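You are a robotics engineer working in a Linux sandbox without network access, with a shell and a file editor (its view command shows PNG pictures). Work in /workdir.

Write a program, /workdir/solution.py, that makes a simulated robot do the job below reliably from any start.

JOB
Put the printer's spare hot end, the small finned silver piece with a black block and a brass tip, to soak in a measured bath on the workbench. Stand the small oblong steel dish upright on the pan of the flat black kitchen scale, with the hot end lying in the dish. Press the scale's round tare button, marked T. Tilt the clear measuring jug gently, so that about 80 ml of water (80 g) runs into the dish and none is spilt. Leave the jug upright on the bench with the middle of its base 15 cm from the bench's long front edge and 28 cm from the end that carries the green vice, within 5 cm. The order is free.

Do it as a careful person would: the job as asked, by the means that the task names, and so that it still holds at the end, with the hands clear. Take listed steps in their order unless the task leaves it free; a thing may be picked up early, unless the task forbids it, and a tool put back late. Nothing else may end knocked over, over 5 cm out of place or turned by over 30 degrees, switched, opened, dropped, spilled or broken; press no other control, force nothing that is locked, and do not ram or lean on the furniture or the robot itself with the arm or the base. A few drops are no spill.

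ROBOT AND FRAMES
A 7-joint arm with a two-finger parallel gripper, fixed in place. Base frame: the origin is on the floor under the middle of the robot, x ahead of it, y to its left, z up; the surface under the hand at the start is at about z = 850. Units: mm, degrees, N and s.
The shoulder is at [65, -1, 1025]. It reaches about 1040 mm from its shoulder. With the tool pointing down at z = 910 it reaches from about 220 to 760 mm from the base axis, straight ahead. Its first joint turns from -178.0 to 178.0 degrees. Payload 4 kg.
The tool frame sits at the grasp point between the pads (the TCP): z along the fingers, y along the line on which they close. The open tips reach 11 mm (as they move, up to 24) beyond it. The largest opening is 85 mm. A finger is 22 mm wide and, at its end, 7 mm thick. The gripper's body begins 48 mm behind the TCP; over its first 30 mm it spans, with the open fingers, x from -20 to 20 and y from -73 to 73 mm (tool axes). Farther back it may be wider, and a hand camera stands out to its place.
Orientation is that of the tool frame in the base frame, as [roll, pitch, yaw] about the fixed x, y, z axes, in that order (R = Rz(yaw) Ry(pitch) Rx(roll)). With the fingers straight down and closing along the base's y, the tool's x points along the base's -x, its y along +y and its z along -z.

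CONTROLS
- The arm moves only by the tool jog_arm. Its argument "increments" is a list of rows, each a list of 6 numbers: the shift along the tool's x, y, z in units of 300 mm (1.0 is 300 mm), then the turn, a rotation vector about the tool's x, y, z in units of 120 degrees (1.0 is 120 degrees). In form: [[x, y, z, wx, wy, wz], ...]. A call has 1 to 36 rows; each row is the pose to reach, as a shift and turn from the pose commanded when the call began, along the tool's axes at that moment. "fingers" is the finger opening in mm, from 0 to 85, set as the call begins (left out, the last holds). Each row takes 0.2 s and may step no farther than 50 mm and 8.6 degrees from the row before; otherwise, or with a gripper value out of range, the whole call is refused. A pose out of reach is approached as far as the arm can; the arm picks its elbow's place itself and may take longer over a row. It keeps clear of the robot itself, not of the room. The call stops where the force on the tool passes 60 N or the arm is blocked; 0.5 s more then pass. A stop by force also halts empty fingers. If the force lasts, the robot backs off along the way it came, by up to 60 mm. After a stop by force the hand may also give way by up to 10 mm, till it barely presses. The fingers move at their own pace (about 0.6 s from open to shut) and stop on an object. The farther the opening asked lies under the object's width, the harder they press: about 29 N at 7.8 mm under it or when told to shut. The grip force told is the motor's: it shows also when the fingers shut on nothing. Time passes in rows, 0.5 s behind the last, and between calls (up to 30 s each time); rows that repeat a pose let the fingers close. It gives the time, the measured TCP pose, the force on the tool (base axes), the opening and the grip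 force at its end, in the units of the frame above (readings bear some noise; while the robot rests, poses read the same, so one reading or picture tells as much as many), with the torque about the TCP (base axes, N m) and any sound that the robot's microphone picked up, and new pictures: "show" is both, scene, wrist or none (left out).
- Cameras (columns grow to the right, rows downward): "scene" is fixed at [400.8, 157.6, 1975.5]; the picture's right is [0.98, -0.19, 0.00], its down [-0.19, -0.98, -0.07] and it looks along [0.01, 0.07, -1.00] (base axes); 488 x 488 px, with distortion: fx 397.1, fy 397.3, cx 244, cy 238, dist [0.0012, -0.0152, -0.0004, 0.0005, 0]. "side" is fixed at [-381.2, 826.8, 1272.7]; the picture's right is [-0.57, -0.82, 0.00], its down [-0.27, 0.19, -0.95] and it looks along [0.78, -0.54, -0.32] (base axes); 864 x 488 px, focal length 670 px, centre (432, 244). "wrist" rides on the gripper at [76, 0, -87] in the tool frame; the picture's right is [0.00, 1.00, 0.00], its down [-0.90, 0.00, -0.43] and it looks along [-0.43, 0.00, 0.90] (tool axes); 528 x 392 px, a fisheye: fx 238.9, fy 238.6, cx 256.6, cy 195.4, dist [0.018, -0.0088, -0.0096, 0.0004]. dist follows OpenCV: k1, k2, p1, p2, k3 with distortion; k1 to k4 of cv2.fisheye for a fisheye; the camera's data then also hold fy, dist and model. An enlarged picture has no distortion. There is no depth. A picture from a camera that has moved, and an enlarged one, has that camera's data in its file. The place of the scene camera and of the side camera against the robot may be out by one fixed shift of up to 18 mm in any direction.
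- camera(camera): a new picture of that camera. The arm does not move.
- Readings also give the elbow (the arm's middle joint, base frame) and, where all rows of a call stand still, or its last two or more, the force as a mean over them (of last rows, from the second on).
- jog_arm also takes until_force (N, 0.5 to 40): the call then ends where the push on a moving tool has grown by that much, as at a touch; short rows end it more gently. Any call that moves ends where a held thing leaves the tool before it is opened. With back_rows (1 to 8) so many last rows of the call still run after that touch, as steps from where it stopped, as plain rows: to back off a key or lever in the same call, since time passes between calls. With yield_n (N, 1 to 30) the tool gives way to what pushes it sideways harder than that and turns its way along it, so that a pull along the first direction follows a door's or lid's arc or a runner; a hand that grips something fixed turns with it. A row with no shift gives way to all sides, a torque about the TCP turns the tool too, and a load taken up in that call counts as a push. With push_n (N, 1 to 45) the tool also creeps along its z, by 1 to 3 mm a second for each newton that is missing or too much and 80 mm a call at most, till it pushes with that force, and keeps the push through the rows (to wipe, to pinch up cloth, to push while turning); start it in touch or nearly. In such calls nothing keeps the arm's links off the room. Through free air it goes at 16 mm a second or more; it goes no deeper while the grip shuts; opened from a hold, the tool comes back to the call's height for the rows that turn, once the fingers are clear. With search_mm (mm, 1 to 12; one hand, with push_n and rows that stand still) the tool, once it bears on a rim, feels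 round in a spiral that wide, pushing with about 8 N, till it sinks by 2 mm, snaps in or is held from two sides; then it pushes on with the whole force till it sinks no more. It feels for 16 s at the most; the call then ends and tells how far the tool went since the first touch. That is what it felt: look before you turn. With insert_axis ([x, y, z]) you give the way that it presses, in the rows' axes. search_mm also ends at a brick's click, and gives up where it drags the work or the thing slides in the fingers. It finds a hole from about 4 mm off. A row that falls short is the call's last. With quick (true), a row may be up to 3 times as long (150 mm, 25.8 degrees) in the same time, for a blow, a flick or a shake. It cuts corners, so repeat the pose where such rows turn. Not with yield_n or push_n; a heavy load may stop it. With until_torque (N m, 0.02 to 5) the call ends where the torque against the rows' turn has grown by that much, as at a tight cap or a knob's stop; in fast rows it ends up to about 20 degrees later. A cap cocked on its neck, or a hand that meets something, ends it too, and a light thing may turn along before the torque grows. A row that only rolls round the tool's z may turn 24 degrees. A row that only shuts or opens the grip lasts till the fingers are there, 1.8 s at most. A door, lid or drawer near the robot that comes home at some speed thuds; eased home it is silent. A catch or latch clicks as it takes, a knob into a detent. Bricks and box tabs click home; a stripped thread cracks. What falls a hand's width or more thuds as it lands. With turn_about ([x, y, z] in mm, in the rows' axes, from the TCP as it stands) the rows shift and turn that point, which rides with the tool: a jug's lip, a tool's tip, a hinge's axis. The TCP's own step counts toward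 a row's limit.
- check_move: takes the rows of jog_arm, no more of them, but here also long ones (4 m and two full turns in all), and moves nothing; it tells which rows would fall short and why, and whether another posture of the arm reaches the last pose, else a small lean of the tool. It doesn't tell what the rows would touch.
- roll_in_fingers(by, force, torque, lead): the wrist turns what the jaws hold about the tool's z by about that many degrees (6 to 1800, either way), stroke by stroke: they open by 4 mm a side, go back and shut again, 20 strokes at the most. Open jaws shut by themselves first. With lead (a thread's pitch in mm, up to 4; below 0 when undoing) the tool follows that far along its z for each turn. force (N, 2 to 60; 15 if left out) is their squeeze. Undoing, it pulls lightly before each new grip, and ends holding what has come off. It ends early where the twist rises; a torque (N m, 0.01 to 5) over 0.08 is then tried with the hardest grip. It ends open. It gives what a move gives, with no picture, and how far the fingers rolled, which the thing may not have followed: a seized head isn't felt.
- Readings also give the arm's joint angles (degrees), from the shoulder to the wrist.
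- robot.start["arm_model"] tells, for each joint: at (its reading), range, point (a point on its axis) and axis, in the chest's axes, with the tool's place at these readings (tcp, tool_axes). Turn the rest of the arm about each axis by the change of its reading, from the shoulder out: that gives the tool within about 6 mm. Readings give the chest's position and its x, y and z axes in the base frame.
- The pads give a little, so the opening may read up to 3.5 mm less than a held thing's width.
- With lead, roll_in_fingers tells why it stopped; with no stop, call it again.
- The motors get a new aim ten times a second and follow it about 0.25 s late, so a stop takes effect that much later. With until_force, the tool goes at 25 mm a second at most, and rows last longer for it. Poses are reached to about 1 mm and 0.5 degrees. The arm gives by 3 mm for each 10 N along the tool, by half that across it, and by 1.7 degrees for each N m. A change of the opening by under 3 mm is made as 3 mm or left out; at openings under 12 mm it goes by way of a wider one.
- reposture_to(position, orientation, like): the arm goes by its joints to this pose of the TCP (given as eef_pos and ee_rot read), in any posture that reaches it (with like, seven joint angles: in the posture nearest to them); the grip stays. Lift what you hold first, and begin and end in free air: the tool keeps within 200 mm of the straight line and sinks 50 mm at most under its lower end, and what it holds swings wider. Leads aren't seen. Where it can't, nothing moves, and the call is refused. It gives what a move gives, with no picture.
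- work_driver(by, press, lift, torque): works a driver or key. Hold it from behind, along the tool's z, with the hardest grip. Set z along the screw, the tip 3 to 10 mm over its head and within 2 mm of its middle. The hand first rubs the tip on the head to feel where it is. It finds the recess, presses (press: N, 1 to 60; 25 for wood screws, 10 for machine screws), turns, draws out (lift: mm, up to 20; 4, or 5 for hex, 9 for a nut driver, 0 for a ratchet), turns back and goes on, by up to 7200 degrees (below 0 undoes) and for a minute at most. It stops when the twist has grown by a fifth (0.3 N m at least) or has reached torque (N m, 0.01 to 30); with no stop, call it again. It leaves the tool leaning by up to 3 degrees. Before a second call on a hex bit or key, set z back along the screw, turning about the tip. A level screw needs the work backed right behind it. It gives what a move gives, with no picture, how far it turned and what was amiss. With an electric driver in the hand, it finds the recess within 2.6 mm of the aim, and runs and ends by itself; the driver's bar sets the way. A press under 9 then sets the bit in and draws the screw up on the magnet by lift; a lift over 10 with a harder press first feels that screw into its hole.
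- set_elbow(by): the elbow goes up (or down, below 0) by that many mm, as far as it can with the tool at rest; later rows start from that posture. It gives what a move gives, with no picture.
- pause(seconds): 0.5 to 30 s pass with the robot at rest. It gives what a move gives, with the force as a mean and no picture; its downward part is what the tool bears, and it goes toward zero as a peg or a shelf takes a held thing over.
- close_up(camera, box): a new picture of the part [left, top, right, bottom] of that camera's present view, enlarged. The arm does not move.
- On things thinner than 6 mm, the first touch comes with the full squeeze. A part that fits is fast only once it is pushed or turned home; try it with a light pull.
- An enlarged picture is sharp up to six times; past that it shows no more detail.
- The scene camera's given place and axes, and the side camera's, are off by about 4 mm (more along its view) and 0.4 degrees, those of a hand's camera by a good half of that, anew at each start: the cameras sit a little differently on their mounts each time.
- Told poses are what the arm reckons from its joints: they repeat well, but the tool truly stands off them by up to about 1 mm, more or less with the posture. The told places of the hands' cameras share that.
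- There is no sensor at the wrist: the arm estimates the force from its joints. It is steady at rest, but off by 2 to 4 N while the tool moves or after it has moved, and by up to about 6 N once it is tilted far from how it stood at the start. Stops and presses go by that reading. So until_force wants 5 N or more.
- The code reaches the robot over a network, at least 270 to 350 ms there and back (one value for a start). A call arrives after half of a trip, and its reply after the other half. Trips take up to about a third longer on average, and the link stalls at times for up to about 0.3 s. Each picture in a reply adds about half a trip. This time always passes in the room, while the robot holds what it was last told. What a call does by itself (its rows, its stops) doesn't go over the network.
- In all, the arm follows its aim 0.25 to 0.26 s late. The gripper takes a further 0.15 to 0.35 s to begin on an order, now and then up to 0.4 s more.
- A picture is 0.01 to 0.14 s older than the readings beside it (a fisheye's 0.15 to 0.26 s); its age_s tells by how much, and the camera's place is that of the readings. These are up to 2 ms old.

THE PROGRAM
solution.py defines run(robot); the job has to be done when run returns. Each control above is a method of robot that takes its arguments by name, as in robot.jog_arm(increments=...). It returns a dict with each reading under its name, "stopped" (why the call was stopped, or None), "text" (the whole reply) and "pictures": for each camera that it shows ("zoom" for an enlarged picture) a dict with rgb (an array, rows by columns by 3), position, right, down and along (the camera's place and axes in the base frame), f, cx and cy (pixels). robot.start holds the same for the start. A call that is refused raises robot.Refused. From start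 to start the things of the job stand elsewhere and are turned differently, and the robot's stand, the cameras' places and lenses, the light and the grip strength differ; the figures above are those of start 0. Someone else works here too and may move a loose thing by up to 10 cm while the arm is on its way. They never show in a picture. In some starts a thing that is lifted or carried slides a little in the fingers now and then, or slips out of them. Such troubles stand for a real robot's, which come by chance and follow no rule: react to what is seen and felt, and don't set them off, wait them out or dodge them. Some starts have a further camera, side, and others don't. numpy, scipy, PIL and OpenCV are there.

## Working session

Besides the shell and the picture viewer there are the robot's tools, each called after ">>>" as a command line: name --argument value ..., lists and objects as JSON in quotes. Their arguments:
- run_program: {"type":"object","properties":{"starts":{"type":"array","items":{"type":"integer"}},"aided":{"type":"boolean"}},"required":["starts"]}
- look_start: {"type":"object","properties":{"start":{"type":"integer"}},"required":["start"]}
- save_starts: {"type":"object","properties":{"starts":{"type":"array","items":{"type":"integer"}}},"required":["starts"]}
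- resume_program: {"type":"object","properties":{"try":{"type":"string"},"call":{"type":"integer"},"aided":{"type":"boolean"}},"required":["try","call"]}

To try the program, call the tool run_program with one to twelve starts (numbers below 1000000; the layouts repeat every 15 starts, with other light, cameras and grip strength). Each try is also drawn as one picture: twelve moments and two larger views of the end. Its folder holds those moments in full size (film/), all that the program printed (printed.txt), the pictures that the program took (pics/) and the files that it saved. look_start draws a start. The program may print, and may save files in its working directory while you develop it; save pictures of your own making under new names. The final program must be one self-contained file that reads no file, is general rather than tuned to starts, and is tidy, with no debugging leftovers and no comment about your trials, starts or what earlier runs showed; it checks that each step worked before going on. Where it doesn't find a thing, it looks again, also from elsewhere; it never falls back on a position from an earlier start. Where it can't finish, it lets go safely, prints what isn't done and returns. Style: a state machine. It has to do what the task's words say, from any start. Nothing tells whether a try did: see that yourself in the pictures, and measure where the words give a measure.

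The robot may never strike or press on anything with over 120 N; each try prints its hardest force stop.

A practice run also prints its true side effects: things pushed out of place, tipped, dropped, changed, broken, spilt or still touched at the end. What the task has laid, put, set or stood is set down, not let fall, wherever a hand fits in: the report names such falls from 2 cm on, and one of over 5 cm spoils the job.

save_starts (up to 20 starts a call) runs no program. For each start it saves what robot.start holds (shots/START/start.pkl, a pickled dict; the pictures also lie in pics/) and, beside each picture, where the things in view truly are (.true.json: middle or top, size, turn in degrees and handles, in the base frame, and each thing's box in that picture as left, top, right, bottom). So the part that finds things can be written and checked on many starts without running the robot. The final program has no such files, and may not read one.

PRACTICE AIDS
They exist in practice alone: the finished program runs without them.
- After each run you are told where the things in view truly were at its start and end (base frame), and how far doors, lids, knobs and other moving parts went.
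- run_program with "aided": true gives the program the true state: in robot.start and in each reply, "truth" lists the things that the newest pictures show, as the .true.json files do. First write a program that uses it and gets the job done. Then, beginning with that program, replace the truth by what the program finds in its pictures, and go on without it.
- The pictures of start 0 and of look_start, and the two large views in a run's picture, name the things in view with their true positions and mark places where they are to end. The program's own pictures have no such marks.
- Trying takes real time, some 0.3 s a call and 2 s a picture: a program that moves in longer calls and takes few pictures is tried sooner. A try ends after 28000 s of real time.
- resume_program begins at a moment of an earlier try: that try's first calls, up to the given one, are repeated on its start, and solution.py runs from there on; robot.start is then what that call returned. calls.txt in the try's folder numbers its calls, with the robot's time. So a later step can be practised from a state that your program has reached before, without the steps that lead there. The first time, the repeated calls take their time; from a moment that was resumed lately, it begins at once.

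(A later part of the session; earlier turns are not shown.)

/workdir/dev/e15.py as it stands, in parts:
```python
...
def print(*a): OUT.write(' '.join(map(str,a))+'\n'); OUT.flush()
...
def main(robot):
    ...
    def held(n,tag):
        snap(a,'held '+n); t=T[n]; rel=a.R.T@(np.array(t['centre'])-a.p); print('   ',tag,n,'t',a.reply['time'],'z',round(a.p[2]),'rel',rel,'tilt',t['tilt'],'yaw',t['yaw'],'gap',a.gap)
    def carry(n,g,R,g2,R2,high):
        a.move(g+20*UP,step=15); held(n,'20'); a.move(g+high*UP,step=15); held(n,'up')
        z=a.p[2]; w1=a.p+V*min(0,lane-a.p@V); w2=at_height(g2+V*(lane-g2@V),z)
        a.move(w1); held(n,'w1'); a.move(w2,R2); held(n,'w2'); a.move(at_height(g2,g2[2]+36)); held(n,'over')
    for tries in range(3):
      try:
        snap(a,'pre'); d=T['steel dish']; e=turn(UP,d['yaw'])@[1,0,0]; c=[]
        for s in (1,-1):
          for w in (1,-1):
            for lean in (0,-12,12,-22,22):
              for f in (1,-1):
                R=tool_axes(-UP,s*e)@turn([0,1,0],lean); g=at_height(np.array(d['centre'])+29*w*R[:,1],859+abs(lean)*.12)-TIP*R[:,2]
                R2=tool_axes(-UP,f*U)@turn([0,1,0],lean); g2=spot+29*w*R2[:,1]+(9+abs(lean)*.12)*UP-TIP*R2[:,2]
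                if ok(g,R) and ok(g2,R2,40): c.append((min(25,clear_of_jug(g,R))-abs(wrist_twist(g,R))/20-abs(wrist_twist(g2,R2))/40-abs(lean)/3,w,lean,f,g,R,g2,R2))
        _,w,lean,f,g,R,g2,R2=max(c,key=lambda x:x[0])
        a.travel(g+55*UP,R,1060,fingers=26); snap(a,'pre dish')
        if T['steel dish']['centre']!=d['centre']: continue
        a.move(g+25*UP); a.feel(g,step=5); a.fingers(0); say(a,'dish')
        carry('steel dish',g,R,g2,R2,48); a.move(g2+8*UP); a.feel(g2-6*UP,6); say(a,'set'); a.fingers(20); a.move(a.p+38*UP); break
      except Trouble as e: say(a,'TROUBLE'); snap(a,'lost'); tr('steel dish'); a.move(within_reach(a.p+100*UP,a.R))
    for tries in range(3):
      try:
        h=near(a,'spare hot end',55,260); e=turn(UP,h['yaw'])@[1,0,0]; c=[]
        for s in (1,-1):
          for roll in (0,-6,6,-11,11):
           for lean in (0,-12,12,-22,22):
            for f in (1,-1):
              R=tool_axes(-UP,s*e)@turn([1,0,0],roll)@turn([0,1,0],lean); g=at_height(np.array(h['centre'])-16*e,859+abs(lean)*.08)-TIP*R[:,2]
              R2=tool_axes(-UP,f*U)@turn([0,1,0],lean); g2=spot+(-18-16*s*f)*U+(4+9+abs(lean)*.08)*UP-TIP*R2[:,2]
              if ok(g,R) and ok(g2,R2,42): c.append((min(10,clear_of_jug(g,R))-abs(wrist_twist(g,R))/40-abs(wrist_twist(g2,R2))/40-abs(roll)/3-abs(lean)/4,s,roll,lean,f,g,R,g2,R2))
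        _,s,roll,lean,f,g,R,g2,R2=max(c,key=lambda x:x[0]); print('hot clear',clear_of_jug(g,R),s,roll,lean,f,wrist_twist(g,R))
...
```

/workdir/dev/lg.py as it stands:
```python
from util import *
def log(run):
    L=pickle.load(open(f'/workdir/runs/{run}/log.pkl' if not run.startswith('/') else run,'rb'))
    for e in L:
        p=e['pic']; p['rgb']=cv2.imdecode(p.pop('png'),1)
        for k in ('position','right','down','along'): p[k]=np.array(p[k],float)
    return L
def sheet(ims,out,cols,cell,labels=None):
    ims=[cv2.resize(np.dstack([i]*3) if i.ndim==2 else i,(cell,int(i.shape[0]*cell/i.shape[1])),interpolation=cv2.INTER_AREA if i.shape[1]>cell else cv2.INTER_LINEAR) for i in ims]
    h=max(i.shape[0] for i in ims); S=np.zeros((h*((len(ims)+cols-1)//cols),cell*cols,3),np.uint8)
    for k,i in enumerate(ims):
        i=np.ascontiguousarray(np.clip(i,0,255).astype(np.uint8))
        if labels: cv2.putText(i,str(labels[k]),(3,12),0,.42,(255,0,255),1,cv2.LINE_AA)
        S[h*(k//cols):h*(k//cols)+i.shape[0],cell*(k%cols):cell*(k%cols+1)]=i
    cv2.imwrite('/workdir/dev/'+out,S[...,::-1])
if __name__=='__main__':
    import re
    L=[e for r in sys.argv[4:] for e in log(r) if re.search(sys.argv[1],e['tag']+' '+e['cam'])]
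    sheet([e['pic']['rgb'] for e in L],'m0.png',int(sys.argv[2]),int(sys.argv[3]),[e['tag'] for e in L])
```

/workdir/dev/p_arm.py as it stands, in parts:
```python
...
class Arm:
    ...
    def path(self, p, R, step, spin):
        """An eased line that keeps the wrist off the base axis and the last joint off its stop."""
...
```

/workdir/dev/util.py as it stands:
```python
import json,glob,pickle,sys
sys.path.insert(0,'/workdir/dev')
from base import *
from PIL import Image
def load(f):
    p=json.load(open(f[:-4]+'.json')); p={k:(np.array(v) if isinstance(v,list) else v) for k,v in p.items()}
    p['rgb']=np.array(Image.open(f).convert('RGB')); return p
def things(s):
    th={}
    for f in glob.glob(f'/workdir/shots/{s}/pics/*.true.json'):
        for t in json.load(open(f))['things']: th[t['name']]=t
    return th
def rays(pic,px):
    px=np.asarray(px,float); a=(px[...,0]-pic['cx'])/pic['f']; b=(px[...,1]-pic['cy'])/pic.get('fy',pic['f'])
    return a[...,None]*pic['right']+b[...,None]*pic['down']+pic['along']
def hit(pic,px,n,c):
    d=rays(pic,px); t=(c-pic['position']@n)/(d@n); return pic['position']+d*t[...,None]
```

```bash
cd /workdir; for s in 0 2 11 28 25; do echo "=== $s"; cat runs/019_start$s/out.txt | sed -e 's/ M \[[^]]*\]//; s/ q \[[^]]*\]//; s/spare hot end/hot/; s/steel dish/dish/; s/  */ /g; s/; the comm.*//; s/stopped in row//' | cut -c1-135; done
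```

```text
=== 0
dish t 20.1 p [606.9, 328.9, 882.9] F [-0.9, -0.6, -0.6] gap 2.8 24.0 None
 20 dish t 21.5 z 904 rel [-0.94 28.32 19.51] tilt 0 yaw -139.0 gap 2.8
 up dish t 23.6 z 931 rel [ 0.09 28.25 19.6 ] tilt 0 yaw -139.0 gap 2.8
 w1 dish t 26.8 z 934 rel [-1.14 28.14 21.18] tilt 0 yaw -139.0 gap 2.8
 w2 dish t 31.7 z 930 rel [-0.83 27.82 20.01] tilt 0 yaw -45.0 gap 2.8
 over dish t 34.4 z 936 rel [-0.86 28.2 19.26] tilt 0 yaw -45.0 gap 2.8
set t 38.3 p [224.0, 631.5, 901.1] F [0.5, 0.6, 0.2] gap 2.8 24.1  6: the force on the tool changed by as much as was asked
MOVED near hot dish [248.0, 647.0, 917.0] -45.0 [247.0, 648.0, 882.0] -45.0
 hot [525.0, 240.0, 861.0] -136.0 0
hot clear 24.220098221570296 -1 0 0 -1 15.961313572849463
hot t 64.3 p [536.0, 252.1, 882.8] F [0.2, 0.4, -0.8] gap 22.0 28.7 None
 20 hot t 65.7 z 903 rel [-15.91 -0.07 22. ] tilt 0 yaw -136.0 gap 22.0
 up hot t 67.6 z 932 rel [-15.78 -0.38 27.9 ] tilt 3 yaw -136.0 gap 22.0
 w1 hot t 69.9 z 931 rel [-16.11 0.41 28.4 ] tilt 3 yaw -136.0 gap 22.0
 w2 hot t 74.8 z 932 rel [-16.26 -0.04 27.2 ] tilt 3 yaw -44.0 gap 22.0
 over hot t 77.7 z 941 rel [-16.05 -0.39 27. ] tilt 3 yaw -45.0 gap 22.0
lay t 82.5 p [223.8, 671.6, 912.1] F [-1.9, -0.2, 0.9] gap 22.0 28.8  12: the force on the tool changed by as much as was asked
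[224.1 671.98 905. ]
 dish [247.0, 648.0, 882.0] -45.0 0
 hot [236.0, 659.0, 883.0] -45.0 0
 measuring jug [686.0, 191.0, 922.0] -45.0 0
jug t 110.8 p [624.9, 181.5, 972.8] F [-0.6, 2.3, 0.7] gap 8.4 28.9 None
 grip jug t 110.8 z 973 turn(tool) [ 1.37 -0.45 2.08] grasp off [1.03 0.69 1.15] gap 8.4 F [-0.6, 2.3, 0.7]
 held jug t 112.9 z 987 turn(tool) [ 1.67 -0.51 1.86] grasp off [ 0.02 -1.15 1.02] gap 8.4 F [-2.5, 2.1, -10.1]
 held jug t 115.5 z 1003 turn(tool) [ 1.57 -0.63 2.68] grasp off [0.61 1.55 1.84] gap 8.4 F [-1.6, 1.7, -9.2]
 held jug t 119.5 z 1003 turn(tool) [ 0.6 -0.12 2.27] grasp off [0.46 1.18 1.55] gap 8.4 F [-0.4, 1.5, -10.3]
 held jug t 124.2 z 1004 turn(tool) [ 0.65 -0.12 2.35] grasp off [1.36 0.79 1.54] gap 8.4 F [-1.0, 0.6, -8.9]
 held jug t 128.8 z 1002 turn(tool) [ 0.68 -3. 0.8 ] grasp off [ 1.03 1.27 -1.28] gap 6.6 F [-2.3, 1.5, -9.0]
 held jug t 130.9 z 1032 turn(tool) [ 1.27 -3.06 0.82] grasp off [ 0.08 1.4 -2.24] gap 6.6 F [-2.1, 1.1, -10.6]
 held jug t 134.8 z 1030 turn(tool) [-1.26 -2.03 1.73] grasp off [0.6 3.7 0.84] gap 6.6 F [-1.6, 1.0, -9.8]
 tilt jug t 138.5 z 1036 turn(tool) [ 1.77 -3.74 0.05] grasp off [ 0.8 0.39 -2.44] gap 6.6 F [-1.4, 0.8, -9.9]
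 tilt jug t 142.1 z 1025 turn(tool) [-3.99 -0.39 3.7 ] grasp off [-0.24 7.24 3.96] gap 6.6 F [-0.9, -0.2, -10.9]
 tilt jug t 145.8 z 1025 turn(tool) [ 2.12 -4.31 -0.46] grasp off [ 1.4 -0.68 -2.58] gap 6.6 F [0.4, 1.8, -8.7]
 tilt jug t 149.5 z 1026 turn(tool) [ 1.48 -3.75 0.14] grasp off [ 0.48 0.5 -1.7 ] gap 6.6 F [0.1, 1.3, -9.0]
 tilt jug t 153.2 z 1025 turn(tool) [ 1.37 -3.64 -0.5 ] grasp off [ 0.79 -0.01 -2.82] gap 6.6 F [0.7, 1.2, -9.2]
 tilt jug t 156.9 z 1025 turn(tool) [-8. -5.57 1.77] grasp off [2.13 9.85 4.01] gap 5.6 F [1.2, 0.6, -9.1]
 tilt jug t 160.6 z 1025 turn(tool) [ 0.48 -9.73 -2.69] grasp off [ 0.46 1.12 -5.33] gap 5.6 F [-1.1, 1.7, -9.3]
 tilt jug t 164.3 z 1025 turn(tool) [ 0.3 -10.09 -2.63] grasp off [ 2.26 0.79 -4.92] gap 5.6 F [0.2, 0.3, -10.2]
 held jug t 171.4 z 1031 turn(tool) [-0.95 -9.67 -1.62] grasp off [ 1.32 2.5 -3.92] gap 5.6 F [-1.4, 1.4, -9.0]
 held jug t 180.9 z 1007 turn(tool) [ 0.27 -9.92 -2.53] grasp off [ 0.99 1.12 -6. ] gap 5.6 F [-1.5, 0.9, -10.2]
down t 185.3 p [554.4, -74.6, 977.9] F [-1.8, 1.8, -5.2] gap 5.6 27.9  10: the force on the tool changed by as much as was asked
 measuring jug [618.0, -67.0, 922.0] -45.0 0
=== 2
MOVED pre dish dish [693.0, 304.0, 864.0] -139.0 [713.0, 327.0, 864.0] -139.0
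dish t 28.4 p [690.5, 345.8, 903.7] F [-1.1, 0.9, 0.0] gap 0.0 25.1 None
 20 dish t 29.4 z 904 rel [-3.83 28.96 39.78] tilt 0 yaw -139.0 gap 0.0
 up dish t 31.4 z 932 rel [-9.23 28.88 67.82] tilt 0 yaw -139.0 gap 0.0
 w1 dish t 34.5 z 932 rel [246.02 12.21 122.58] tilt 0 yaw -139.0 gap 0.0
 w2 dish t 39.5 z 933 rel [-503.49 265.75 -36.12] tilt 0 yaw -139.0 gap 0.0
 over dish t 42.2 z 936 rel [-505.44 80.72 -33.56] tilt 0 yaw -139.0 gap 0.0
set t 46.2 p [301.9, 625.2, 895.0] F [-0.7, -0.2, 1.1] gap 0.0 24.9 None
 hot [605.0, 237.0, 861.0] -155.0 0
hot clear 14.596933532976983 -1 -6 12 -1 -2.214390465195919
hot t 70.5 p [613.7, 243.5, 884.1] F [-0.8, 1.8, 0.9] gap 22.1 30.4 None
 20 hot t 71.8 z 903 rel [-15.43 -0.26 19.16] tilt 5 yaw -155.0 gap 22.1
 up hot t 73.7 z 931 rel [-15.93 -0.52 20.38] tilt 5 yaw -155.0 gap 22.1
 w1 hot t 76.0 z 931 rel [-15.52 -0.18 21.51] tilt 6 yaw -155.0 gap 22.1
 w2 hot t 81.8 z 930 rel [-15.49 0.18 21.37] tilt 2 yaw -45.0 gap 22.1
 over hot t 84.7 z 941 rel [-16.43 0.11 21.37] tilt 2 yaw -45.0 gap 22.1
lay t 89.7 p [298.4, 669.9, 903.3] F [-0.7, -0.9, 5.8] gap 22.1 30.7 None
[298.63 669.45 905.44]
 dish [713.0, 327.0, 864.0] -139.0 0
 hot [306.0, 662.0, 879.0] -45.0 0
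 measuring jug [757.0, 191.0, 922.0] -45.0 0
TROUBLE t 107.1 p [648.9, 167.3, 1115.7] F [0.4, 0.5, 0.1] gap 30.0 0.1 None
 measuring jug [757.0, 191.0, 922.0] -45.0 0
 measuring jug [757.0, 191.0, 922.0] -45.0 0
TROUBLE t 118.3 p [659.1, 168.8, 1121.4] F [-0.3, 0.9, -0.2] gap 30.0 0.2 None
 measuring jug [757.0, 191.0, 922.0] -45.0 0
 measuring jug [757.0, 191.0, 922.0] -45.0 0
TROUBLE t 129.4 p [642.3, 166.0, 1113.5] F [0.1, 0.0, 0.7] gap 30.0 0.0 None
 measuring jug [757.0, 191.0, 922.0] -45.0 0
=== 11
dish t 20.9 p [607.3, 329.6, 884.0] F [-1.0, -0.4, 1.0] gap 2.6 34.9 None
 20 dish t 22.1 z 904 rel [ 5.03 27.58 39.51] tilt 0 yaw -141.0 gap 0.0
TROUBLE t 23.3 p [606.6, 328.8, 906.5] F [-0.3, 0.2, -0.3] gap 0.0 32.4  1: the held thing left the tool
 dish [622.0, 306.0, 864.0] -141.0 0
dish t 36.4 p [603.9, 328.9, 884.0] F [0.2, 0.2, 2.5] gap 2.6 34.9 None
 20 dish t 37.7 z 903 rel [-0.33 28.55 19.65] tilt 0 yaw -141.0 gap 2.6
 up dish t 39.6 z 931 rel [-0.35 29.05 20.05] tilt 0 yaw -141.0 gap 2.6
 w1 dish t 42.6 z 931 rel [-0.85 29.05 20.64] tilt 0 yaw -141.0 gap 2.6
 w2 dish t 47.6 z 930 rel [-0.69 28.67 19.95] tilt 0 yaw -45.0 gap 2.6
 over dish t 50.5 z 937 rel [-0.55 28.78 19.7 ] tilt 0 yaw -45.0 gap 2.6
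set t 54.2 p [227.7, 627.8, 902.0] F [-0.2, -2.1, 2.4] gap 2.6 34.9  6: the force on the tool changed by as much as was asked
MOVED near hot dish [249.0, 647.0, 917.0] -45.0 [248.0, 648.0, 882.0] -45.0
 hot [550.0, 243.0, 861.0] 141.0 0
hot clear 9.976998961209446 1 -6 0 -1 117.59518226420732
hot t 84.8 p [560.6, 231.2, 883.2] F [0.4, -0.8, 2.9] gap 22.1 39.7 None
 20 hot t 86.0 z 903 rel [15.45 0.7 21.26] tilt 6 yaw 141.0 gap 22.1
 up hot t 87.8 z 931 rel [15.76 -0.42 22.05] tilt 6 yaw 141.0 gap 22.1
 w1 hot t 90.1 z 931 rel [15.02 -0.04 21.24] tilt 6 yaw 141.0 gap 22.1
TROUBLE t 94.9 p [98.3, 496.5, 929.2] F [0.1, -2.0, 0.4] gap 0.0 32.2  18: the held thing left the tool
MOVED lost hot [451.0, 143.0, 910.0] 141.0 [124.0, 508.0, 861.0] 140.0
 hot [124.0, 508.0, 861.0] 140.0 0
 hot [124.0, 508.0, 861.0] 140.0 0
hot clear 484.216726778625 1 0 0 -1 58.147532824389174
hot t 117.7 p [136.5, 497.7, 882.8] F [-0.7, -0.5, 2.5] gap 22.1 39.9 None
 20 hot t 119.2 z 903 rel [15.76 0.01 22.25] tilt 0 yaw 140.0 gap 22.1
 up hot t 121.1 z 931 rel [15.39 -0.2 22.17] tilt 0 yaw 140.0 gap 22.1
 w1 hot t 122.5 z 931 rel [16.62 -0.05 22.04] tilt 0 yaw 140.0 gap 22.1
 w2 hot t 124.2 z 931 rel [15.98 -0.14 21.7 ] tilt 0 yaw 135.0 gap 22.1
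 over hot t 127.1 z 941 rel [16.19 0.43 21.46] tilt 0 yaw 135.0 gap 22.1
lay t 132.1 p [246.9, 649.8, 905.0] F [-0.4, -0.7, 3.4] gap 22.1 40.0  13: the force on the tool changed by as much as was asked
[246.73 649.35 905. ]
 dish [248.0, 648.0, 882.0] -45.0 0
 hot [236.0, 661.0, 883.0] 135.0 0
 measuring jug [686.0, 191.0, 922.0] -45.0 0
jug t 160.4 p [624.8, 181.4, 972.4] F [0.8, 0.9, 2.1] gap 7.9 39.5 None
 grip jug t 160.4 z 972 turn(tool) [ 1.78 -0.64 2.45] grasp off [0.08 0.33 1.56] gap 7.9 F [0.8, 0.9, 2.1]
 held jug t 162.7 z 987 turn(tool) [ 1.54 -0.9 2.56] grasp off [0.74 0.55 2.7 ] gap 7.9 F [-1.8, -0.9, -7.6]
 held jug t 164.6 z 1003 turn(tool) [ 2.19 -0.73 2.54] grasp off [0.71 0.14 1.1 ] gap 7.9 F [-0.4, 0.0, -8.5]
 held jug t 168.7 z 1003 turn(tool) [ 1.73 -1.11 2.75] grasp off [0.2 0.55 1.65] gap 7.9 F [-0.7, -0.5, -7.1]
 held jug t 173.4 z 1003 turn(tool) [ 2. -1.27 3.05] grasp off [0.95 1.28 2.05] gap 7.9 F [0.6, -1.5, -7.3]
 held jug t 178.2 z 1004 turn(tool) [ 1.35 -0.3 2.98] grasp off [0.45 1.7 1.75] gap 7.9 F [-0.6, -0.8, -7.0]
 held jug t 180.2 z 1032 turn(tool) [ 1.09 -0.06 3.09] grasp off [0.42 1.11 1.88] gap 7.9 F [0.0, -0.7, -8.5]
 held jug t 184.1 z 1031 turn(tool) [0.89 0.02 2.91] grasp off [0.57 1.24 2.27] gap 7.9 F [-2.0, -1.2, -6.9]
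 tilt jug t 188.0 z 1034 turn(tool) [ 3.4 -2.19 1.25] grasp off [ 1.35 -2.07 0.52] gap 7.9 F [-1.5, -0.9, -7.1]
 tilt jug t 191.9 z 1023 turn(tool) [ 2.72 -0.92 1.97] grasp off [ 0.85 -0.5 0.18] gap 7.9 F [-0.9, -0.9, -6.6]
 tilt jug t 195.6 z 1025 turn(tool) [ 2.83 -1.27 2.01] grasp off [ 0.29 -0.25 -0.24] gap 7.9 F [-0.3, -2.1, -6.8]
 tilt jug t 199.3 z 1024 turn(tool) [ 2.91 -1.31 1.72] grasp off [-0.52 -0.98 -0.68] gap 7.9 F [0.2, -0.7, -5.8]
 tilt jug t 203.0 z 1023 turn(tool) [ 2.6 -1.32 1.94] grasp off [ 0.72 -0.41 0.74] gap 7.9 F [-1.5, -0.4, -6.3]
 tilt jug t 206.8 z 1023 turn(tool) [ 3.06 -1.74 1.68] grasp off [ 0.63 -0.28 0.41] gap 7.9 F [-0.7, -1.5, -6.7]
 tilt jug t 210.5 z 1024 turn(tool) [ 2.68 -1.44 1.87] grasp off [ 0.27 -0.46 0.95] gap 7.9 F [0.3, -2.6, -6.1]
 tilt jug t 214.4 z 1024 turn(tool) [ 2.89 -1.52 1.87] grasp off [0.85 0.02 0.6 ] gap 7.9 F [-0.3, -1.6, -6.7]
 held jug t 222.1 z 1031 turn(tool) [-0.82 0.14 3.63] grasp off [0.92 2.78 4.24] gap 7.9 F [0.4, -0.2, -7.0]
 held jug t 231.6 z 997 turn(tool) [ 1.19 -4.13 2.08] grasp off [0.02 1.79 1.31] gap 6.9 F [-2.3, 0.4, -6.2]
down t 235.9 p [555.2, -76.5, 973.1] F [-2.2, -0.9, -3.1] gap 6.9 39.6  9: the force on the tool changed by as much as was asked
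 measuring jug [619.0, -66.0, 922.0] -45.0 0
=== 28
dish t 22.5 p [470.6, 150.1, 882.8] F [0.7, -0.1, 0.9] gap 2.8 21.8 None
 20 dish t 24.0 z 904 rel [ 0.06 29.12 19.05] tilt 0 yaw 171.0 gap 2.8
 up dish t 26.1 z 931 rel [ 0.65 29.4 18.9 ] tilt 0 yaw 171.0 gap 2.8
 w1 dish t 27.8 z 931 rel [-0.02 29.23 18.65] tilt 0 yaw 171.0 gap 2.8
 w2 dish t 34.9 z 930 rel [-1.1 28.1 18.95] tilt 1 yaw -45.0 gap 2.8
 over dish t 37.7 z 938 rel [-0.66 27.58 19.81] tilt 0 yaw -45.0 gap 2.8
set t 41.7 p [227.5, 628.6, 901.4] F [-0.4, 0.0, 0.2] gap 2.8 22.1  6: the force on the tool changed by as much as was asked
MOVED near hot dish [247.0, 648.0, 918.0] -45.0 [247.0, 648.0, 882.0] -45.0
 hot [562.0, 232.0, 861.0] -105.0 0
hot clear 3.2943026772800437 -1 -11 12 -1 50.07953503858704
hot t 69.4 p [559.9, 244.0, 882.8] F [0.9, -1.3, 0.0] gap 0.0 22.3 None
 20 hot t 70.9 z 903 rel [-70.51 -53.89 17.89] tilt 0 yaw -78.0 gap 0.0
 up hot t 73.1 z 931 rel [-75.27 -59.3 45.37] tilt 0 yaw -78.0 gap 0.0
 w1 hot t 75.5 z 932 rel [46.69 13.33 86.25] tilt 0 yaw -78.0 gap 0.0
 w2 hot t 81.7 z 933 rel [-532.1 71.2 -42.72] tilt 0 yaw -78.0 gap 0.0
 over hot t 84.7 z 942 rel [-534.16 -145.06 -32.5 ] tilt 0 yaw -78.0 gap 0.0
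lay t 90.0 p [228.1, 670.1, 898.5] F [0.0, -1.6, 1.6] gap 0.0 21.9 None
[227.63 669.45 905.44]
 dish [249.0, 650.0, 882.0] -45.0 0
 hot [499.0, 193.0, 861.0] -78.0 0
 measuring jug [686.0, 191.0, 922.0] -45.0 0
jug t 118.8 p [624.2, 182.0, 973.3] F [1.5, 0.4, 1.2] gap 8.5 26.4 None
 grip jug t 118.8 z 973 turn(tool) [ 1.95 -0.32 1.34] grasp off [ 0.46 -0.47 -0.62] gap 8.5 F [1.5, 0.4, 1.2]
 held jug t 121.0 z 986 turn(tool) [ 1.14 -0.83 1.86] grasp off [ 0.74 -0.85 1.98] gap 8.5 F [0.9, -0.5, -8.0]
 held jug t 123.3 z 1003 turn(tool) [ 1.33 -0.69 2.15] grasp off [0.89 0.17 0.41] gap 8.5 F [0.2, -0.7, -8.7]
 held jug t 127.2 z 1004 turn(tool) [ 1.72 -1.03 1.67] grasp off [ 0.89 -0.46 0.22] gap 8.5 F [0.2, -2.0, -7.9]
 held jug t 132.0 z 1003 turn(tool) [ 1.87 -1.03 1.75] grasp off [ 1.04 -0.19 0.73] gap 8.5 F [-0.5, 0.5, -8.1]
 held jug t 136.9 z 1004 turn(tool) [ 1.72 -1.07 1.53] grasp off [1.97 0.14 0.59] gap 8.5 F [-1.0, -0.7, -9.4]
 held jug t 139.2 z 1034 turn(tool) [ 1.7 -0.87 1.48] grasp off [ 1.31 -0.67 0.34] gap 8.0 F [-0.3, -1.1, -8.5]
 held jug t 143.4 z 1033 turn(tool) [ 1.74 -0.82 1.38] grasp off [ 0.7 0.29 -0.66] gap 8.0 F [1.3, -3.2, -8.6]
 tilt jug t 147.3 z 1037 turn(tool) [ 0.97 -0.59 1.84] grasp off [2.4 0.4 0.52] gap 8.0 F [0.8, 0.5, -8.9]
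 tilt jug t 151.1 z 1027 turn(tool) [ 1.99 -1.83 0.92] grasp off [ 1.64 -0.95 -0.04] gap 8.0 F [2.0, -0.2, -7.1]
 tilt jug t 155.2 z 1027 turn(tool) [ 2.25 -1.65 0.18] grasp off [ 1.16 -1.77 -1.77] gap 8.0 F [2.2, 0.3, -7.5]
 tilt jug t 159.0 z 1026 turn(tool) [ 1.53 -1.33 0.61] grasp off [ 1.46 -0.69 -0.63] gap 8.0 F [1.0, 0.9, -8.1]
 tilt jug t 162.9 z 1026 turn(tool) [ 1.56 -1.24 1. ] grasp off [1.06 0.13 0.18] gap 8.0 F [1.8, -0.7, -7.6]
 tilt jug t 166.7 z 1027 turn(tool) [ 0.88 -1.27 0.75] grasp off [ 1.46 -0.82 -0.3 ] gap 8.0 F [-0.1, -0.9, -7.2]
 tilt jug t 170.6 z 1027 turn(tool) [ 1.43 -1.65 0.71] grasp off [ 1.18 -0.12 -0.29] gap 8.0 F [0.1, 0.4, -8.5]
 tilt jug t 174.6 z 1026 turn(tool) [ 1.72 -2.39 0.59] grasp off [ 1.94 -0.19 0.25] gap 8.0 F [1.6, 0.3, -7.6]
 held jug t 182.1 z 1034 turn(tool) [ 0.98 -1.79 0.63] grasp off [ 1.93 -0.54 -0.29] gap 8.0 F [1.1, 0.1, -7.4]
 held jug t 192.0 z 1001 turn(tool) [ 0.89 -2.11 0.26] grasp off [ 1.26 -1.22 0.57] gap 7.5 F [0.1, -0.3, -8.4]
down t 196.6 p [556.3, -72.6, 973.1] F [0.2, -1.0, -4.7] gap 7.5 26.4  9: the force on the tool changed by as much as was asked
 measuring jug [618.0, -64.0, 922.0] -45.0 0
=== 25
dish t 21.9 p [400.6, 242.9, 883.1] F [-1.2, 0.9, 0.8] gap 2.9 18.1 None
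 20 dish t 23.2 z 903 rel [-0.68 28.29 19.31] tilt 0 yaw -23.0 gap 2.9
 up dish t 25.2 z 931 rel [-0.16 28.41 18.9 ] tilt 0 yaw -23.0 gap 2.9
 w1 dish t 26.9 z 931 rel [-0.64 28.42 19.06] tilt 0 yaw -23.0 gap 2.9
 w2 dish t 34.3 z 930 rel [-1.34 28.5 20. ] tilt 1 yaw 135.0 gap 2.9
 over dish t 37.0 z 937 rel [-1.34 29.33 18.7 ] tilt 1 yaw 135.0 gap 2.9
set t 40.9 p [193.2, 663.3, 901.0] F [0.5, 0.4, 0.8] gap 2.9 18.2  7: the force on the tool changed by as much as was asked
MOVED near hot dish [214.0, 683.0, 918.0] 135.0 [214.0, 683.0, 882.0] 135.0
 hot [527.0, 267.0, 861.0] -105.0 0
hot clear 2.3266430661407043 -1 -11 12 -1 44.173280174466726
hot t 67.5 p [525.7, 278.5, 884.1] F [0.6, 1.1, 2.3] gap 22.0 22.4 None
 20 hot t 68.8 z 903 rel [-16.39 -0.96 28.47] tilt 7 yaw -104.0 gap 22.0
 up hot t 70.7 z 931 rel [-16.79 0.53 27.54] tilt 7 yaw -104.0 gap 22.0
 w1 hot t 73.2 z 931 rel [-17.06 -0.23 28.68] tilt 9 yaw -105.0 gap 22.0
 w2 hot t 79.4 z 932 rel [-16.62 0.23 31.07] tilt 0 yaw -45.0 gap 22.0
 over hot t 82.5 z 941 rel [-17.54 0.21 30.98] tilt 0 yaw -45.0 gap 22.0
lay t 86.0 p [192.4, 705.7, 939.0] F [0.3, 0.8, 0.6] gap 22.0 22.9  4: the force on the tool changed by as much as was asked
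[192.63 704.45 905.44]
 dish [234.0, 699.0, 882.0] 126.0 0
 hot [193.0, 678.0, 879.0] -62.0 90
 measuring jug [650.0, 226.0, 922.0] -45.0 0
jug t 114.3 p [589.5, 217.2, 972.8] F [0.5, 1.3, 2.0] gap 7.9 22.8 None
 grip jug t 114.3 z 973 turn(tool) [ 2.24 -0.57 3.17] grasp off [0.57 1.62 1.16] gap 7.9 F [0.5, 1.3, 2.0]
 held jug t 117.1 z 987 turn(tool) [ 1.8 -1.01 3.35] grasp off [1.35 1.37 1.82] gap 8.3 F [0.1, -0.1, -10.5]
 held jug t 119.2 z 1003 turn(tool) [ 1.36 -0.94 3.08] grasp off [1.18 0.84 1.99] gap 8.3 F [0.4, 2.0, -10.1]
 held jug t 123.1 z 1003 turn(tool) [ 2.19 -0.88 2.93] grasp off [0.6 0.68 0.64] gap 8.3 F [1.4, 2.6, -8.5]
 held jug t 128.7 z 1001 turn(tool) [ 1.44 -4.39 0.05] grasp off [ 0.46 1.12 -2.06] gap 6.5 F [0.6, 0.4, -8.5]
 held jug t 133.5 z 1003 turn(tool) [-2.24 -3.54 1.75] grasp off [2.03 4.43 3.14] gap 6.5 F [0.9, 0.5, -8.4]
 held jug t 135.5 z 1032 turn(tool) [ 0.25 -4.61 0.93] grasp off [ 1.07 2.57 -0.86] gap 6.5 F [0.8, 0.8, -9.7]
 held jug t 139.8 z 1031 turn(tool) [-2.24 -3.21 1.9 ] grasp off [1.02 4.69 2.35] gap 6.5 F [-0.1, -0.8, -8.5]
 tilt jug t 143.5 z 1034 turn(tool) [ 0.9 -6.89 -1.47] grasp off [ 1.36 1.02 -2.36] gap 6.1 F [-1.5, 1.0, -8.2]
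 tilt jug t 147.3 z 1023 turn(tool) [ 0.8 -6.32 -1.67] grasp off [ 1.08 1.35 -2.89] gap 6.1 F [-0.6, 0.5, -7.8]
 tilt jug t 151.0 z 1024 turn(tool) [-5.7 -2.6 2.19] grasp off [0.68 8.88 3.64] gap 6.1 F [-0.1, 0.1, -8.8]
 tilt jug t 154.8 z 1023 turn(tool) [ 0.57 -6.54 -1.68] grasp off [ 1.45 0.75 -2.29] gap 6.1 F [-0.5, 0.2, -8.1]
 tilt jug t 158.5 z 1024 turn(tool) [ 0.95 -7.22 -1.68] grasp off [ 2.05 0.51 -3.32] gap 6.1 F [0.7, 0.6, -7.5]
 tilt jug t 162.4 z 1024 turn(tool) [ 0.88 -7.05 -1.61] grasp off [ 2.27 1.41 -2.99] gap 6.1 F [-0.4, 0.7, -8.4]
 tilt jug t 166.2 z 1023 turn(tool) [ 0.8 -6.48 -1.5 ] grasp off [ 0.4 0.89 -2.17] gap 6.1 F [-1.2, 0.8, -8.9]
 tilt jug t 170.0 z 1024 turn(tool) [ 0.72 -6.9 -1.33] grasp off [ 1.78 1.93 -3.12] gap 6.1 F [0.4, 0.7, -8.7]
 held jug t 177.3 z 1032 turn(tool) [ 0.15 -6.65 -1.24] grasp off [ 1.39 1.84 -1.43] gap 6.1 F [0.7, 0.9, -7.5]
 held jug t 187.1 z 1004 turn(tool) [ 0.59 -7.05 -1.41] grasp off [ 1.57 0.84 -2.56] gap 6.1 F [-0.1, 0.8, -8.6]
down t 191.9 p [519.5, -39.6, 975.5] F [0.4, 0.3, -5.5] gap 6.1 22.1  10: the force on the tool changed by as much as was asked
 measuring jug [582.0, -32.0, 922.0] -45.0 0
```

```bash
cd /workdir/dev; python - <<'E'
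from lg import *
L=[e for e in log('019_start28') if e['tag'] in('pre hot','held spare hot end')][:2]+[e for e in log('019_start25') if e['tag'] in('pre hot','held spare hot end','left hot')][::3]+[e for e in log('019_start2') if e['tag'] in('pre dish',)][1:]
sheet([e['pic']['rgb'] for e in L],'m0.png',3,528,[e['tag'] for e in L])
E
for s in 25 28; do sed -n 22,52p ../runs/019_start$s/calls.txt | tr '\n' ';'; echo; done; for s in 4 8 12 21 22 24 33; do echo "== $s"; grep -v "^ *\(20\|up\|w1\|w2\)" ../runs/019_start$s/out.txt | grep -v "tilt jug\|MOVED near\|measuring jug" | sed -e 's/ M \[[^]]*\]//; s/ q \[[^]]*\]//; s/spare hot end/hot/; s/steel dish/dish/; s/  */ /g; s/; the comm.*//; s/stopped in row//; s/the force on.*//' | grep "over\|hot t\|lay\|clear\|TROU\|MOVED\|down" | cut -c1-110; done
```

```text
22 40.9 s jog_arm;23 43.1 s jog_arm;24 44.5 s jog_arm;25 46.5 s jog_arm;26 52.4 s jog_arm;27 53.8 s jog_arm;28 54.1 s camera;29 54.6 s close_up;30 56.3 s jog_arm;31 59.6 s jog_arm;32 61.5 s jog_arm;33 61.9 s camera;34 63.1 s jog_arm;35 65.0 s jog_arm;36 67.5 s jog_arm;37 68.8 s jog_arm;38 69.1 s camera;39 70.7 s jog_arm;40 71.0 s camera;41 73.2 s jog_arm;42 73.5 s camera;43 79.4 s jog_arm;44 79.8 s camera;45 82.5 s jog_arm;46 82.8 s camera;47 84.2 s jog_arm;48 86.0 s jog_arm;49 88.5 s jog_arm;50 90.1 s jog_arm;51 90.4 s camera;52 91.6 s jog_arm;
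22 41.7 s jog_arm;23 44.2 s jog_arm;24 45.6 s jog_arm;25 47.6 s jog_arm;26 53.7 s jog_arm;27 55.1 s jog_arm;28 55.5 s camera;29 56.1 s close_up;30 57.8 s jog_arm;31 61.3 s jog_arm;32 63.1 s jog_arm;33 63.6 s camera;34 65.0 s jog_arm;35 67.2 s jog_arm;36 69.4 s jog_arm;37 70.9 s jog_arm;38 71.2 s camera;39 73.1 s jog_arm;40 73.4 s camera;41 75.5 s jog_arm;42 75.9 s camera;43 81.7 s jog_arm;44 82.0 s camera;45 84.7 s jog_arm;46 85.1 s camera;47 86.3 s jog_arm;48 90.0 s jog_arm;49 92.3 s jog_arm;50 94.0 s jog_arm;51 94.5 s camera;52 95.8 s jog_arm;
== 4
 over dish t 36.6 z 937 rel [ 0.23 28.75 21.05] tilt 0 yaw -45.0 gap 2.8
hot clear 3.2943026772800437 -1 -11 12 -1 53.30558449104751
hot t 66.9 p [631.7, 243.8, 883.6] F [1.4, -0.6, 2.8] gap 22.4 28.4 None
 over hot t 80.5 z 941 rel [-15.27 0.41 19.14] tilt 2 yaw -45.0 gap 22.4
lay t 85.7 p [298.5, 669.8, 904.7] F [1.4, -2.7, 2.7] gap 22.0 28.6  13: 
TROUBLE t 103.0 p [639.7, 166.4, 1111.2] F [2.6, -3.1, 0.4] gap 30.0 0.1 None
TROUBLE t 114.7 p [640.6, 166.0, 1110.4] F [0.4, -0.7, -0.9] gap 30.0 0.1 None
== 8
 over dish t 33.7 z 937 rel [-0.26 27.74 26.1 ] tilt 0 yaw -45.0 gap 2.9
hot clear 18.011248281742198 1 -11 0 -1 8.07102177042313
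hot t 62.9 p [582.6, 197.6, 881.9] F [1.4, -1.3, 2.5] gap 22.0 21.6 None
 over hot t 77.5 z 941 rel [16.51 -0.23 21.57] tilt 4 yaw 135.0 gap 22.0
lay t 82.8 p [281.7, 614.3, 904.4] F [0.5, -0.3, 1.4] gap 22.0 21.8  13: 
TROUBLE t 101.4 p [638.5, 138.9, 1112.3] F [1.2, 0.3, 1.2] gap 29.9 0.1 None
== 12
MOVED pre dish dish [373.0, 263.0, 864.0] -50.0 [314.0, 248.0, 864.0] -47.0
MOVED pre dish [314.0, 248.0, 864.0] -47.0 [289.0, 242.0, 864.0] -47.0
 over dish t 41.9 z 937 rel [-0.69 29.85 17.8 ] tilt 1 yaw -45.0 gap 2.8
hot clear 12.20791281526192 -1 -6 -22 1 36.695833563193986
hot t 74.1 p [527.5, 306.9, 882.4] F [-0.2, 0.3, 0.2] gap 22.0 38.3 None
 over hot t 89.5 z 940 rel [-16.04 0.07 27.3 ] tilt 1 yaw 135.0 gap 22.0
lay t 94.8 p [218.2, 679.4, 903.4] F [-0.1, -0.9, 3.4] gap 22.0 38.0 None
down t 199.6 p [521.0, -39.9, 972.2] F [1.4, 0.8, -5.8] gap 8.1 37.6  9: 
== 21
 over dish t 40.2 z 937 rel [-3.76 28.88 19.34] tilt 0 yaw -45.0 gap 2.8
hot clear 3.7453241279138325 -1 -11 22 -1 53.39565442155879
hot t 72.4 p [595.0, 274.7, 883.0] F [1.9, 0.2, 2.0] gap 22.1 26.6 None
 over hot t 87.3 z 940 rel [-14.22 0.44 16.15] tilt 1 yaw -45.0 gap 22.1
lay t 92.9 p [266.0, 702.4, 903.4] F [0.4, 0.4, 1.7] gap 22.1 27.0  14: 
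TROUBLE t 110.7 p [632.8, 201.5, 1112.0] F [0.3, 0.3, 0.2] gap 30.0 0.1 None
TROUBLE t 122.9 p [637.0, 202.3, 1115.6] F [0.5, 0.0, 0.5] gap 30.0 0.1 None
TROUBLE t 134.8 p [635.8, 201.4, 1116.0] F [-0.3, 0.0, 0.3] gap 30.0 0.1 None
== 22
 over dish t 37.7 z 936 rel [-0.07 28.36 22.5 ] tilt 1 yaw 135.0 gap 3.0
hot clear 2.3266430661407043 -1 -11 12 -1 44.173280174466726
hot t 68.3 p [525.8, 279.5, 884.7] F [-1.4, -0.3, 1.9] gap 23.3 38.7 None
 over hot t 83.6 z 941 rel [-16.04 0.16 23.78] tilt 3 yaw -45.0 gap 21.8
lay t 88.4 p [192.9, 704.2, 911.3] F [-0.2, 0.5, 1.0] gap 21.8 39.3  12: 
down t 197.4 p [519.4, -40.8, 981.9] F [-1.8, 1.2, -5.7] gap 5.5 37.7  9: 
== 24
 over dish t 42.1 z 937 rel [ -0.59 -28.28 19.5 ] tilt 0 yaw -45.0 gap 2.7
hot clear 3.04898771045508 -1 -11 12 -1 55.68448573746895
hot t 72.5 p [595.3, 207.8, 882.6] F [0.4, -0.2, 2.5] gap 21.9 31.6 None
 over hot t 87.1 z 941 rel [-15.11 0.43 17.19] tilt 1 yaw -46.0 gap 21.9
lay t 92.6 p [262.6, 634.0, 903.3] F [0.4, -1.4, 1.6] gap 21.9 31.2  14: 
TROUBLE t 110.7 p [638.2, 138.2, 1107.9] F [-0.1, -0.1, -0.2] gap 30.0 0.2 None
== 33
 over dish t 37.0 z 938 rel [ 0.97 27.98 18.95] tilt 0 yaw 135.0 gap 2.8
hot clear 3.7453241279138325 -1 -11 22 -1 53.39565442155879
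hot t 68.0 p [594.6, 273.8, 882.7] F [-0.2, -0.7, 3.5] gap 22.0 38.9 None
 over hot t 83.0 z 940 rel [-12.5 -0.63 16.61] tilt 1 yaw -45.0 gap 22.0
lay t 88.5 p [265.5, 701.7, 903.9] F [-1.2, -0.9, 2.4] gap 22.0 38.3  13: 
TROUBLE t 106.3 p [636.8, 202.0, 1115.5] F [-0.9, 0.0, 0.8] gap 30.1 0.0 None
TROUBLE t 118.1 p [631.2, 201.1, 1114.6] F [-1.0, -0.1, 0.3] gap 30.1 0.0 None
TROUBLE t 130.1 p [632.9, 202.1, 1113.5] F [-0.3, -0.4, 0.1] gap 30.1 0.1 None
```

View /workdir/dev/m0.png

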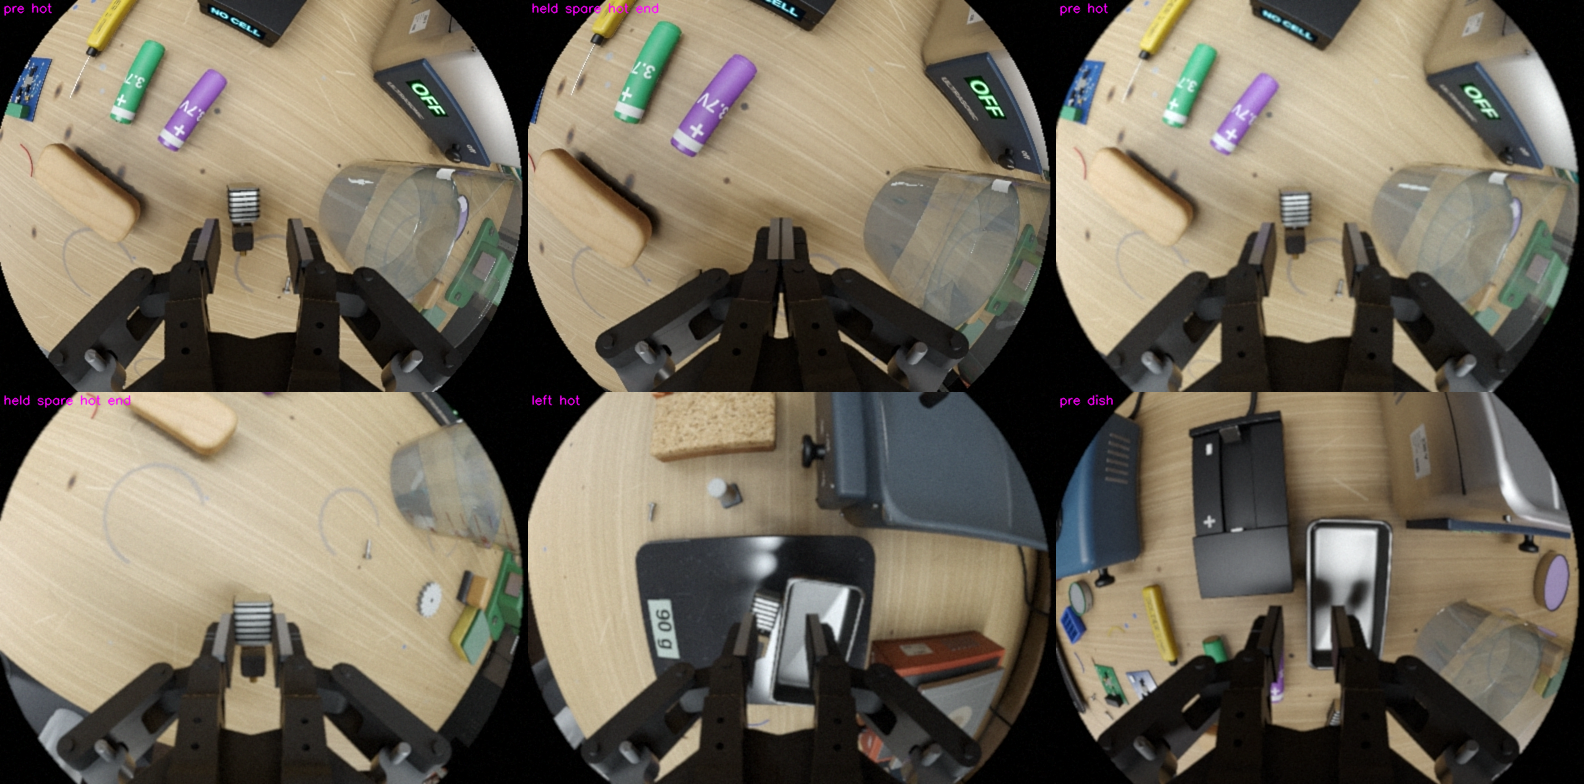

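```bash
cd /workdir/dev; python - <<'E'
from lg import *
import glob,os
for r in sorted(glob.glob('/workdir/runs/019_*'))+sorted(glob.glob('/workdir/runs/018_*')):
    r=os.path.basename(r); L=pickle.load(open(f'/workdir/runs/{r}/log.pkl','rb')); last={}
    for i,e in enumerate(L):
        for n,t in e['truth'].items():
            if n in('small bolt',) or 'centre' not in t: continue
            c=np.array(t['centre'])
            if n in last and np.linalg.norm(c-last[n][0])>6 and abs(c[2]-last[n][0][2])<1.5 and (n!='measuring jug' or c[2]<924) and (c[2]<890 or n=='measuring jug'):
                print(r,n,last[n][2],'->',e['tag'],i,last[n][0],last[n][1],c,t['yaw'],'TCP',np.round(last[n][3]),np.round(e['p']))
            last[n]=(c,t['yaw'],e['tag'],e['p'])
E
tail -4 ../runs/019_start4/calls.txt; grep TROU ../runs/019_start4/out.txt | cut -c1-200
```

```text
64 114.7 s jog_arm
65 115.0 s camera
66 117.0 s jog_arm
67 118.8 s jog_arm
TROUBLE t 103.0 p [639.7, 166.4, 1111.2] F [2.6, -3.1, 0.4] M [0.44, 0.42, -0.14] gap 30.0 0.1 q [ 13.  52.  -4.  12.  -2. 118. -41.] None
TROUBLE t 114.7 p [640.6, 166.0, 1110.4] F [0.4, -0.7, -0.9] M [0.16, -0.04, 0.07] gap 30.0 0.1 q [ 12.  52. -12.  14.   5. 117. -42.] NoneTraceback (most recent call last):
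  File "<stdin>", line 11, in <module>
KeyError: 'yaw'
```

```bash
cd /workdir/dev; python - <<'E'
from lg import *
import glob,os
for r in sorted(glob.glob('/workdir/runs/019_*'))+sorted(glob.glob('/workdir/runs/018_*')):
    r=os.path.basename(r); L=pickle.load(open(f'/workdir/runs/{r}/log.pkl','rb')); last={}
    for i,e in enumerate(L):
        for n,t in e['truth'].items():
            if n in('small bolt',) or 'centre' not in t: continue
            c=np.array(t['centre'])
            if n in last and np.linalg.norm(c-last[n][0])>6 and abs(c[2]-last[n][0][2])<1.5 and (n!='measuring jug' or c[2]<924) and (c[2]<890 or n=='measuring jug'):
                print(r,n,'|',last[n][2],'->',e['tag'],i,last[n][0],last[n][1],c,t.get('yaw'),'TCP',np.round(last[n][3]),np.round(e['p']))
            last[n]=(c,t.get('yaw'),e['tag'],e['p'])
E
```

```text
019_start12 steel dish | pre -> pre dish 5 [373. 263. 864.] -50.0 [314. 248. 864.] -47.0 TCP [ 513.  208. 1154.] [350. 244. 937.]
019_start12 steel dish | pre dish -> pre 6 [314. 248. 864.] -47.0 [289. 242. 864.] -47.0 TCP [350. 244. 937.] [350. 244. 937.]
019_start2 steel dish | pre -> pre dish 5 [693. 304. 864.] -139.0 [713. 327. 864.] -139.0 TCP [ 513.  209. 1154.] [674. 325. 938.]
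019_start25 steel dish | held spare hot end -> held spare hot end 18 [214. 683. 882.] 135.0 [235. 698. 882.] 126.0 TCP [ 43. 554. 932.] [193. 704. 941.]
019_start28 spare hot end | pre hot -> held spare hot end 14 [562. 232. 861.] -105.0 [499. 193. 861.] -78.0 TCP [559. 244. 938.] [561. 244. 903.]
018_start12 steel dish | nearz steel dish -> pre dish 13 [373. 263. 864.] -50.0 [433. 207. 864.] -50.0 TCP [ 299.  200. 1021.] [350. 244. 937.]
018_start4 spare hot end | pre hot -> held hot 19 [633. 232. 861.] -105.0 [643. 233. 861.] -101.0 TCP [622. 214. 938.] [621. 214. 932.]
018_start7 spare hot end | pre hot -> held hot 19 [527. 267. 861.] -105.0 [535. 268. 861.] -102.0 TCP [515. 248. 937.] [514. 248. 932.]
018_start8 spare hot end | pre hot -> held hot 19 [599. 203. 861.] 35.0 [604. 198. 861.] 33.0 TCP [603. 215. 938.] [604. 216. 933.]
```

```bash
cd /workdir/dev; python - <<'E'
from lg import *
L=log('019_start0'); 
J=[e for e in L if 'jug' in e['tag']]
print([(e['tag'],e['pic']['rgb'].shape) for e in J][:4])
M=log('017_start5'); print([(e['tag'],e['pic']['rgb'].shape) for e in M if e['tag']!='disp'])
K=[J[i] for i in (3,7,9,10,11,12,17)]+[e for e in M if e['tag']=='w'][:2]
sheet([e['pic']['rgb'] for e in K],'m0.png',3,528,[e['tag'] for e in K])
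print([(e['tag'],e['pic']['rgb'].shape,round(e['pic']['f'])) for e in log('018_start1') if 'z' in e['tag']])
E
```

```text
[('near measuring jug', (392, 528, 3)), ('nearz measuring jug', (528, 528, 3)), ('pre jug', (392, 528, 3)), ('grip jug', (392, 528, 3))]
[('w', (392, 528, 3)), ('w', (392, 528, 3)), ('w', (392, 528, 3)), ('s', (488, 488, 3)), ('sz', (488, 488, 3))]
[('lookz0', (528, 528, 3), 266), ('lookz1', (528, 528, 3), 266), ('lookz2', (528, 528, 3), 266), ('nearz kitchen scale', (528, 528, 3), 467), ('nearz steel dish', (528, 528, 3), 778), ('nearz spare hot end', (528, 528, 3), 1133), ('nearz steel dish', (528, 528, 3), 712), ('nearz measuring jug', (528, 528, 3), 632), ('grip jug z', (528, 528, 3), 445), ('held jug z', (528, 528, 3), 445), ('held jug z', (528, 528, 3), 445), ('tilt jug z', (528, 528, 3), 445), ('held jug z', (528, 528, 3), 445)]
```

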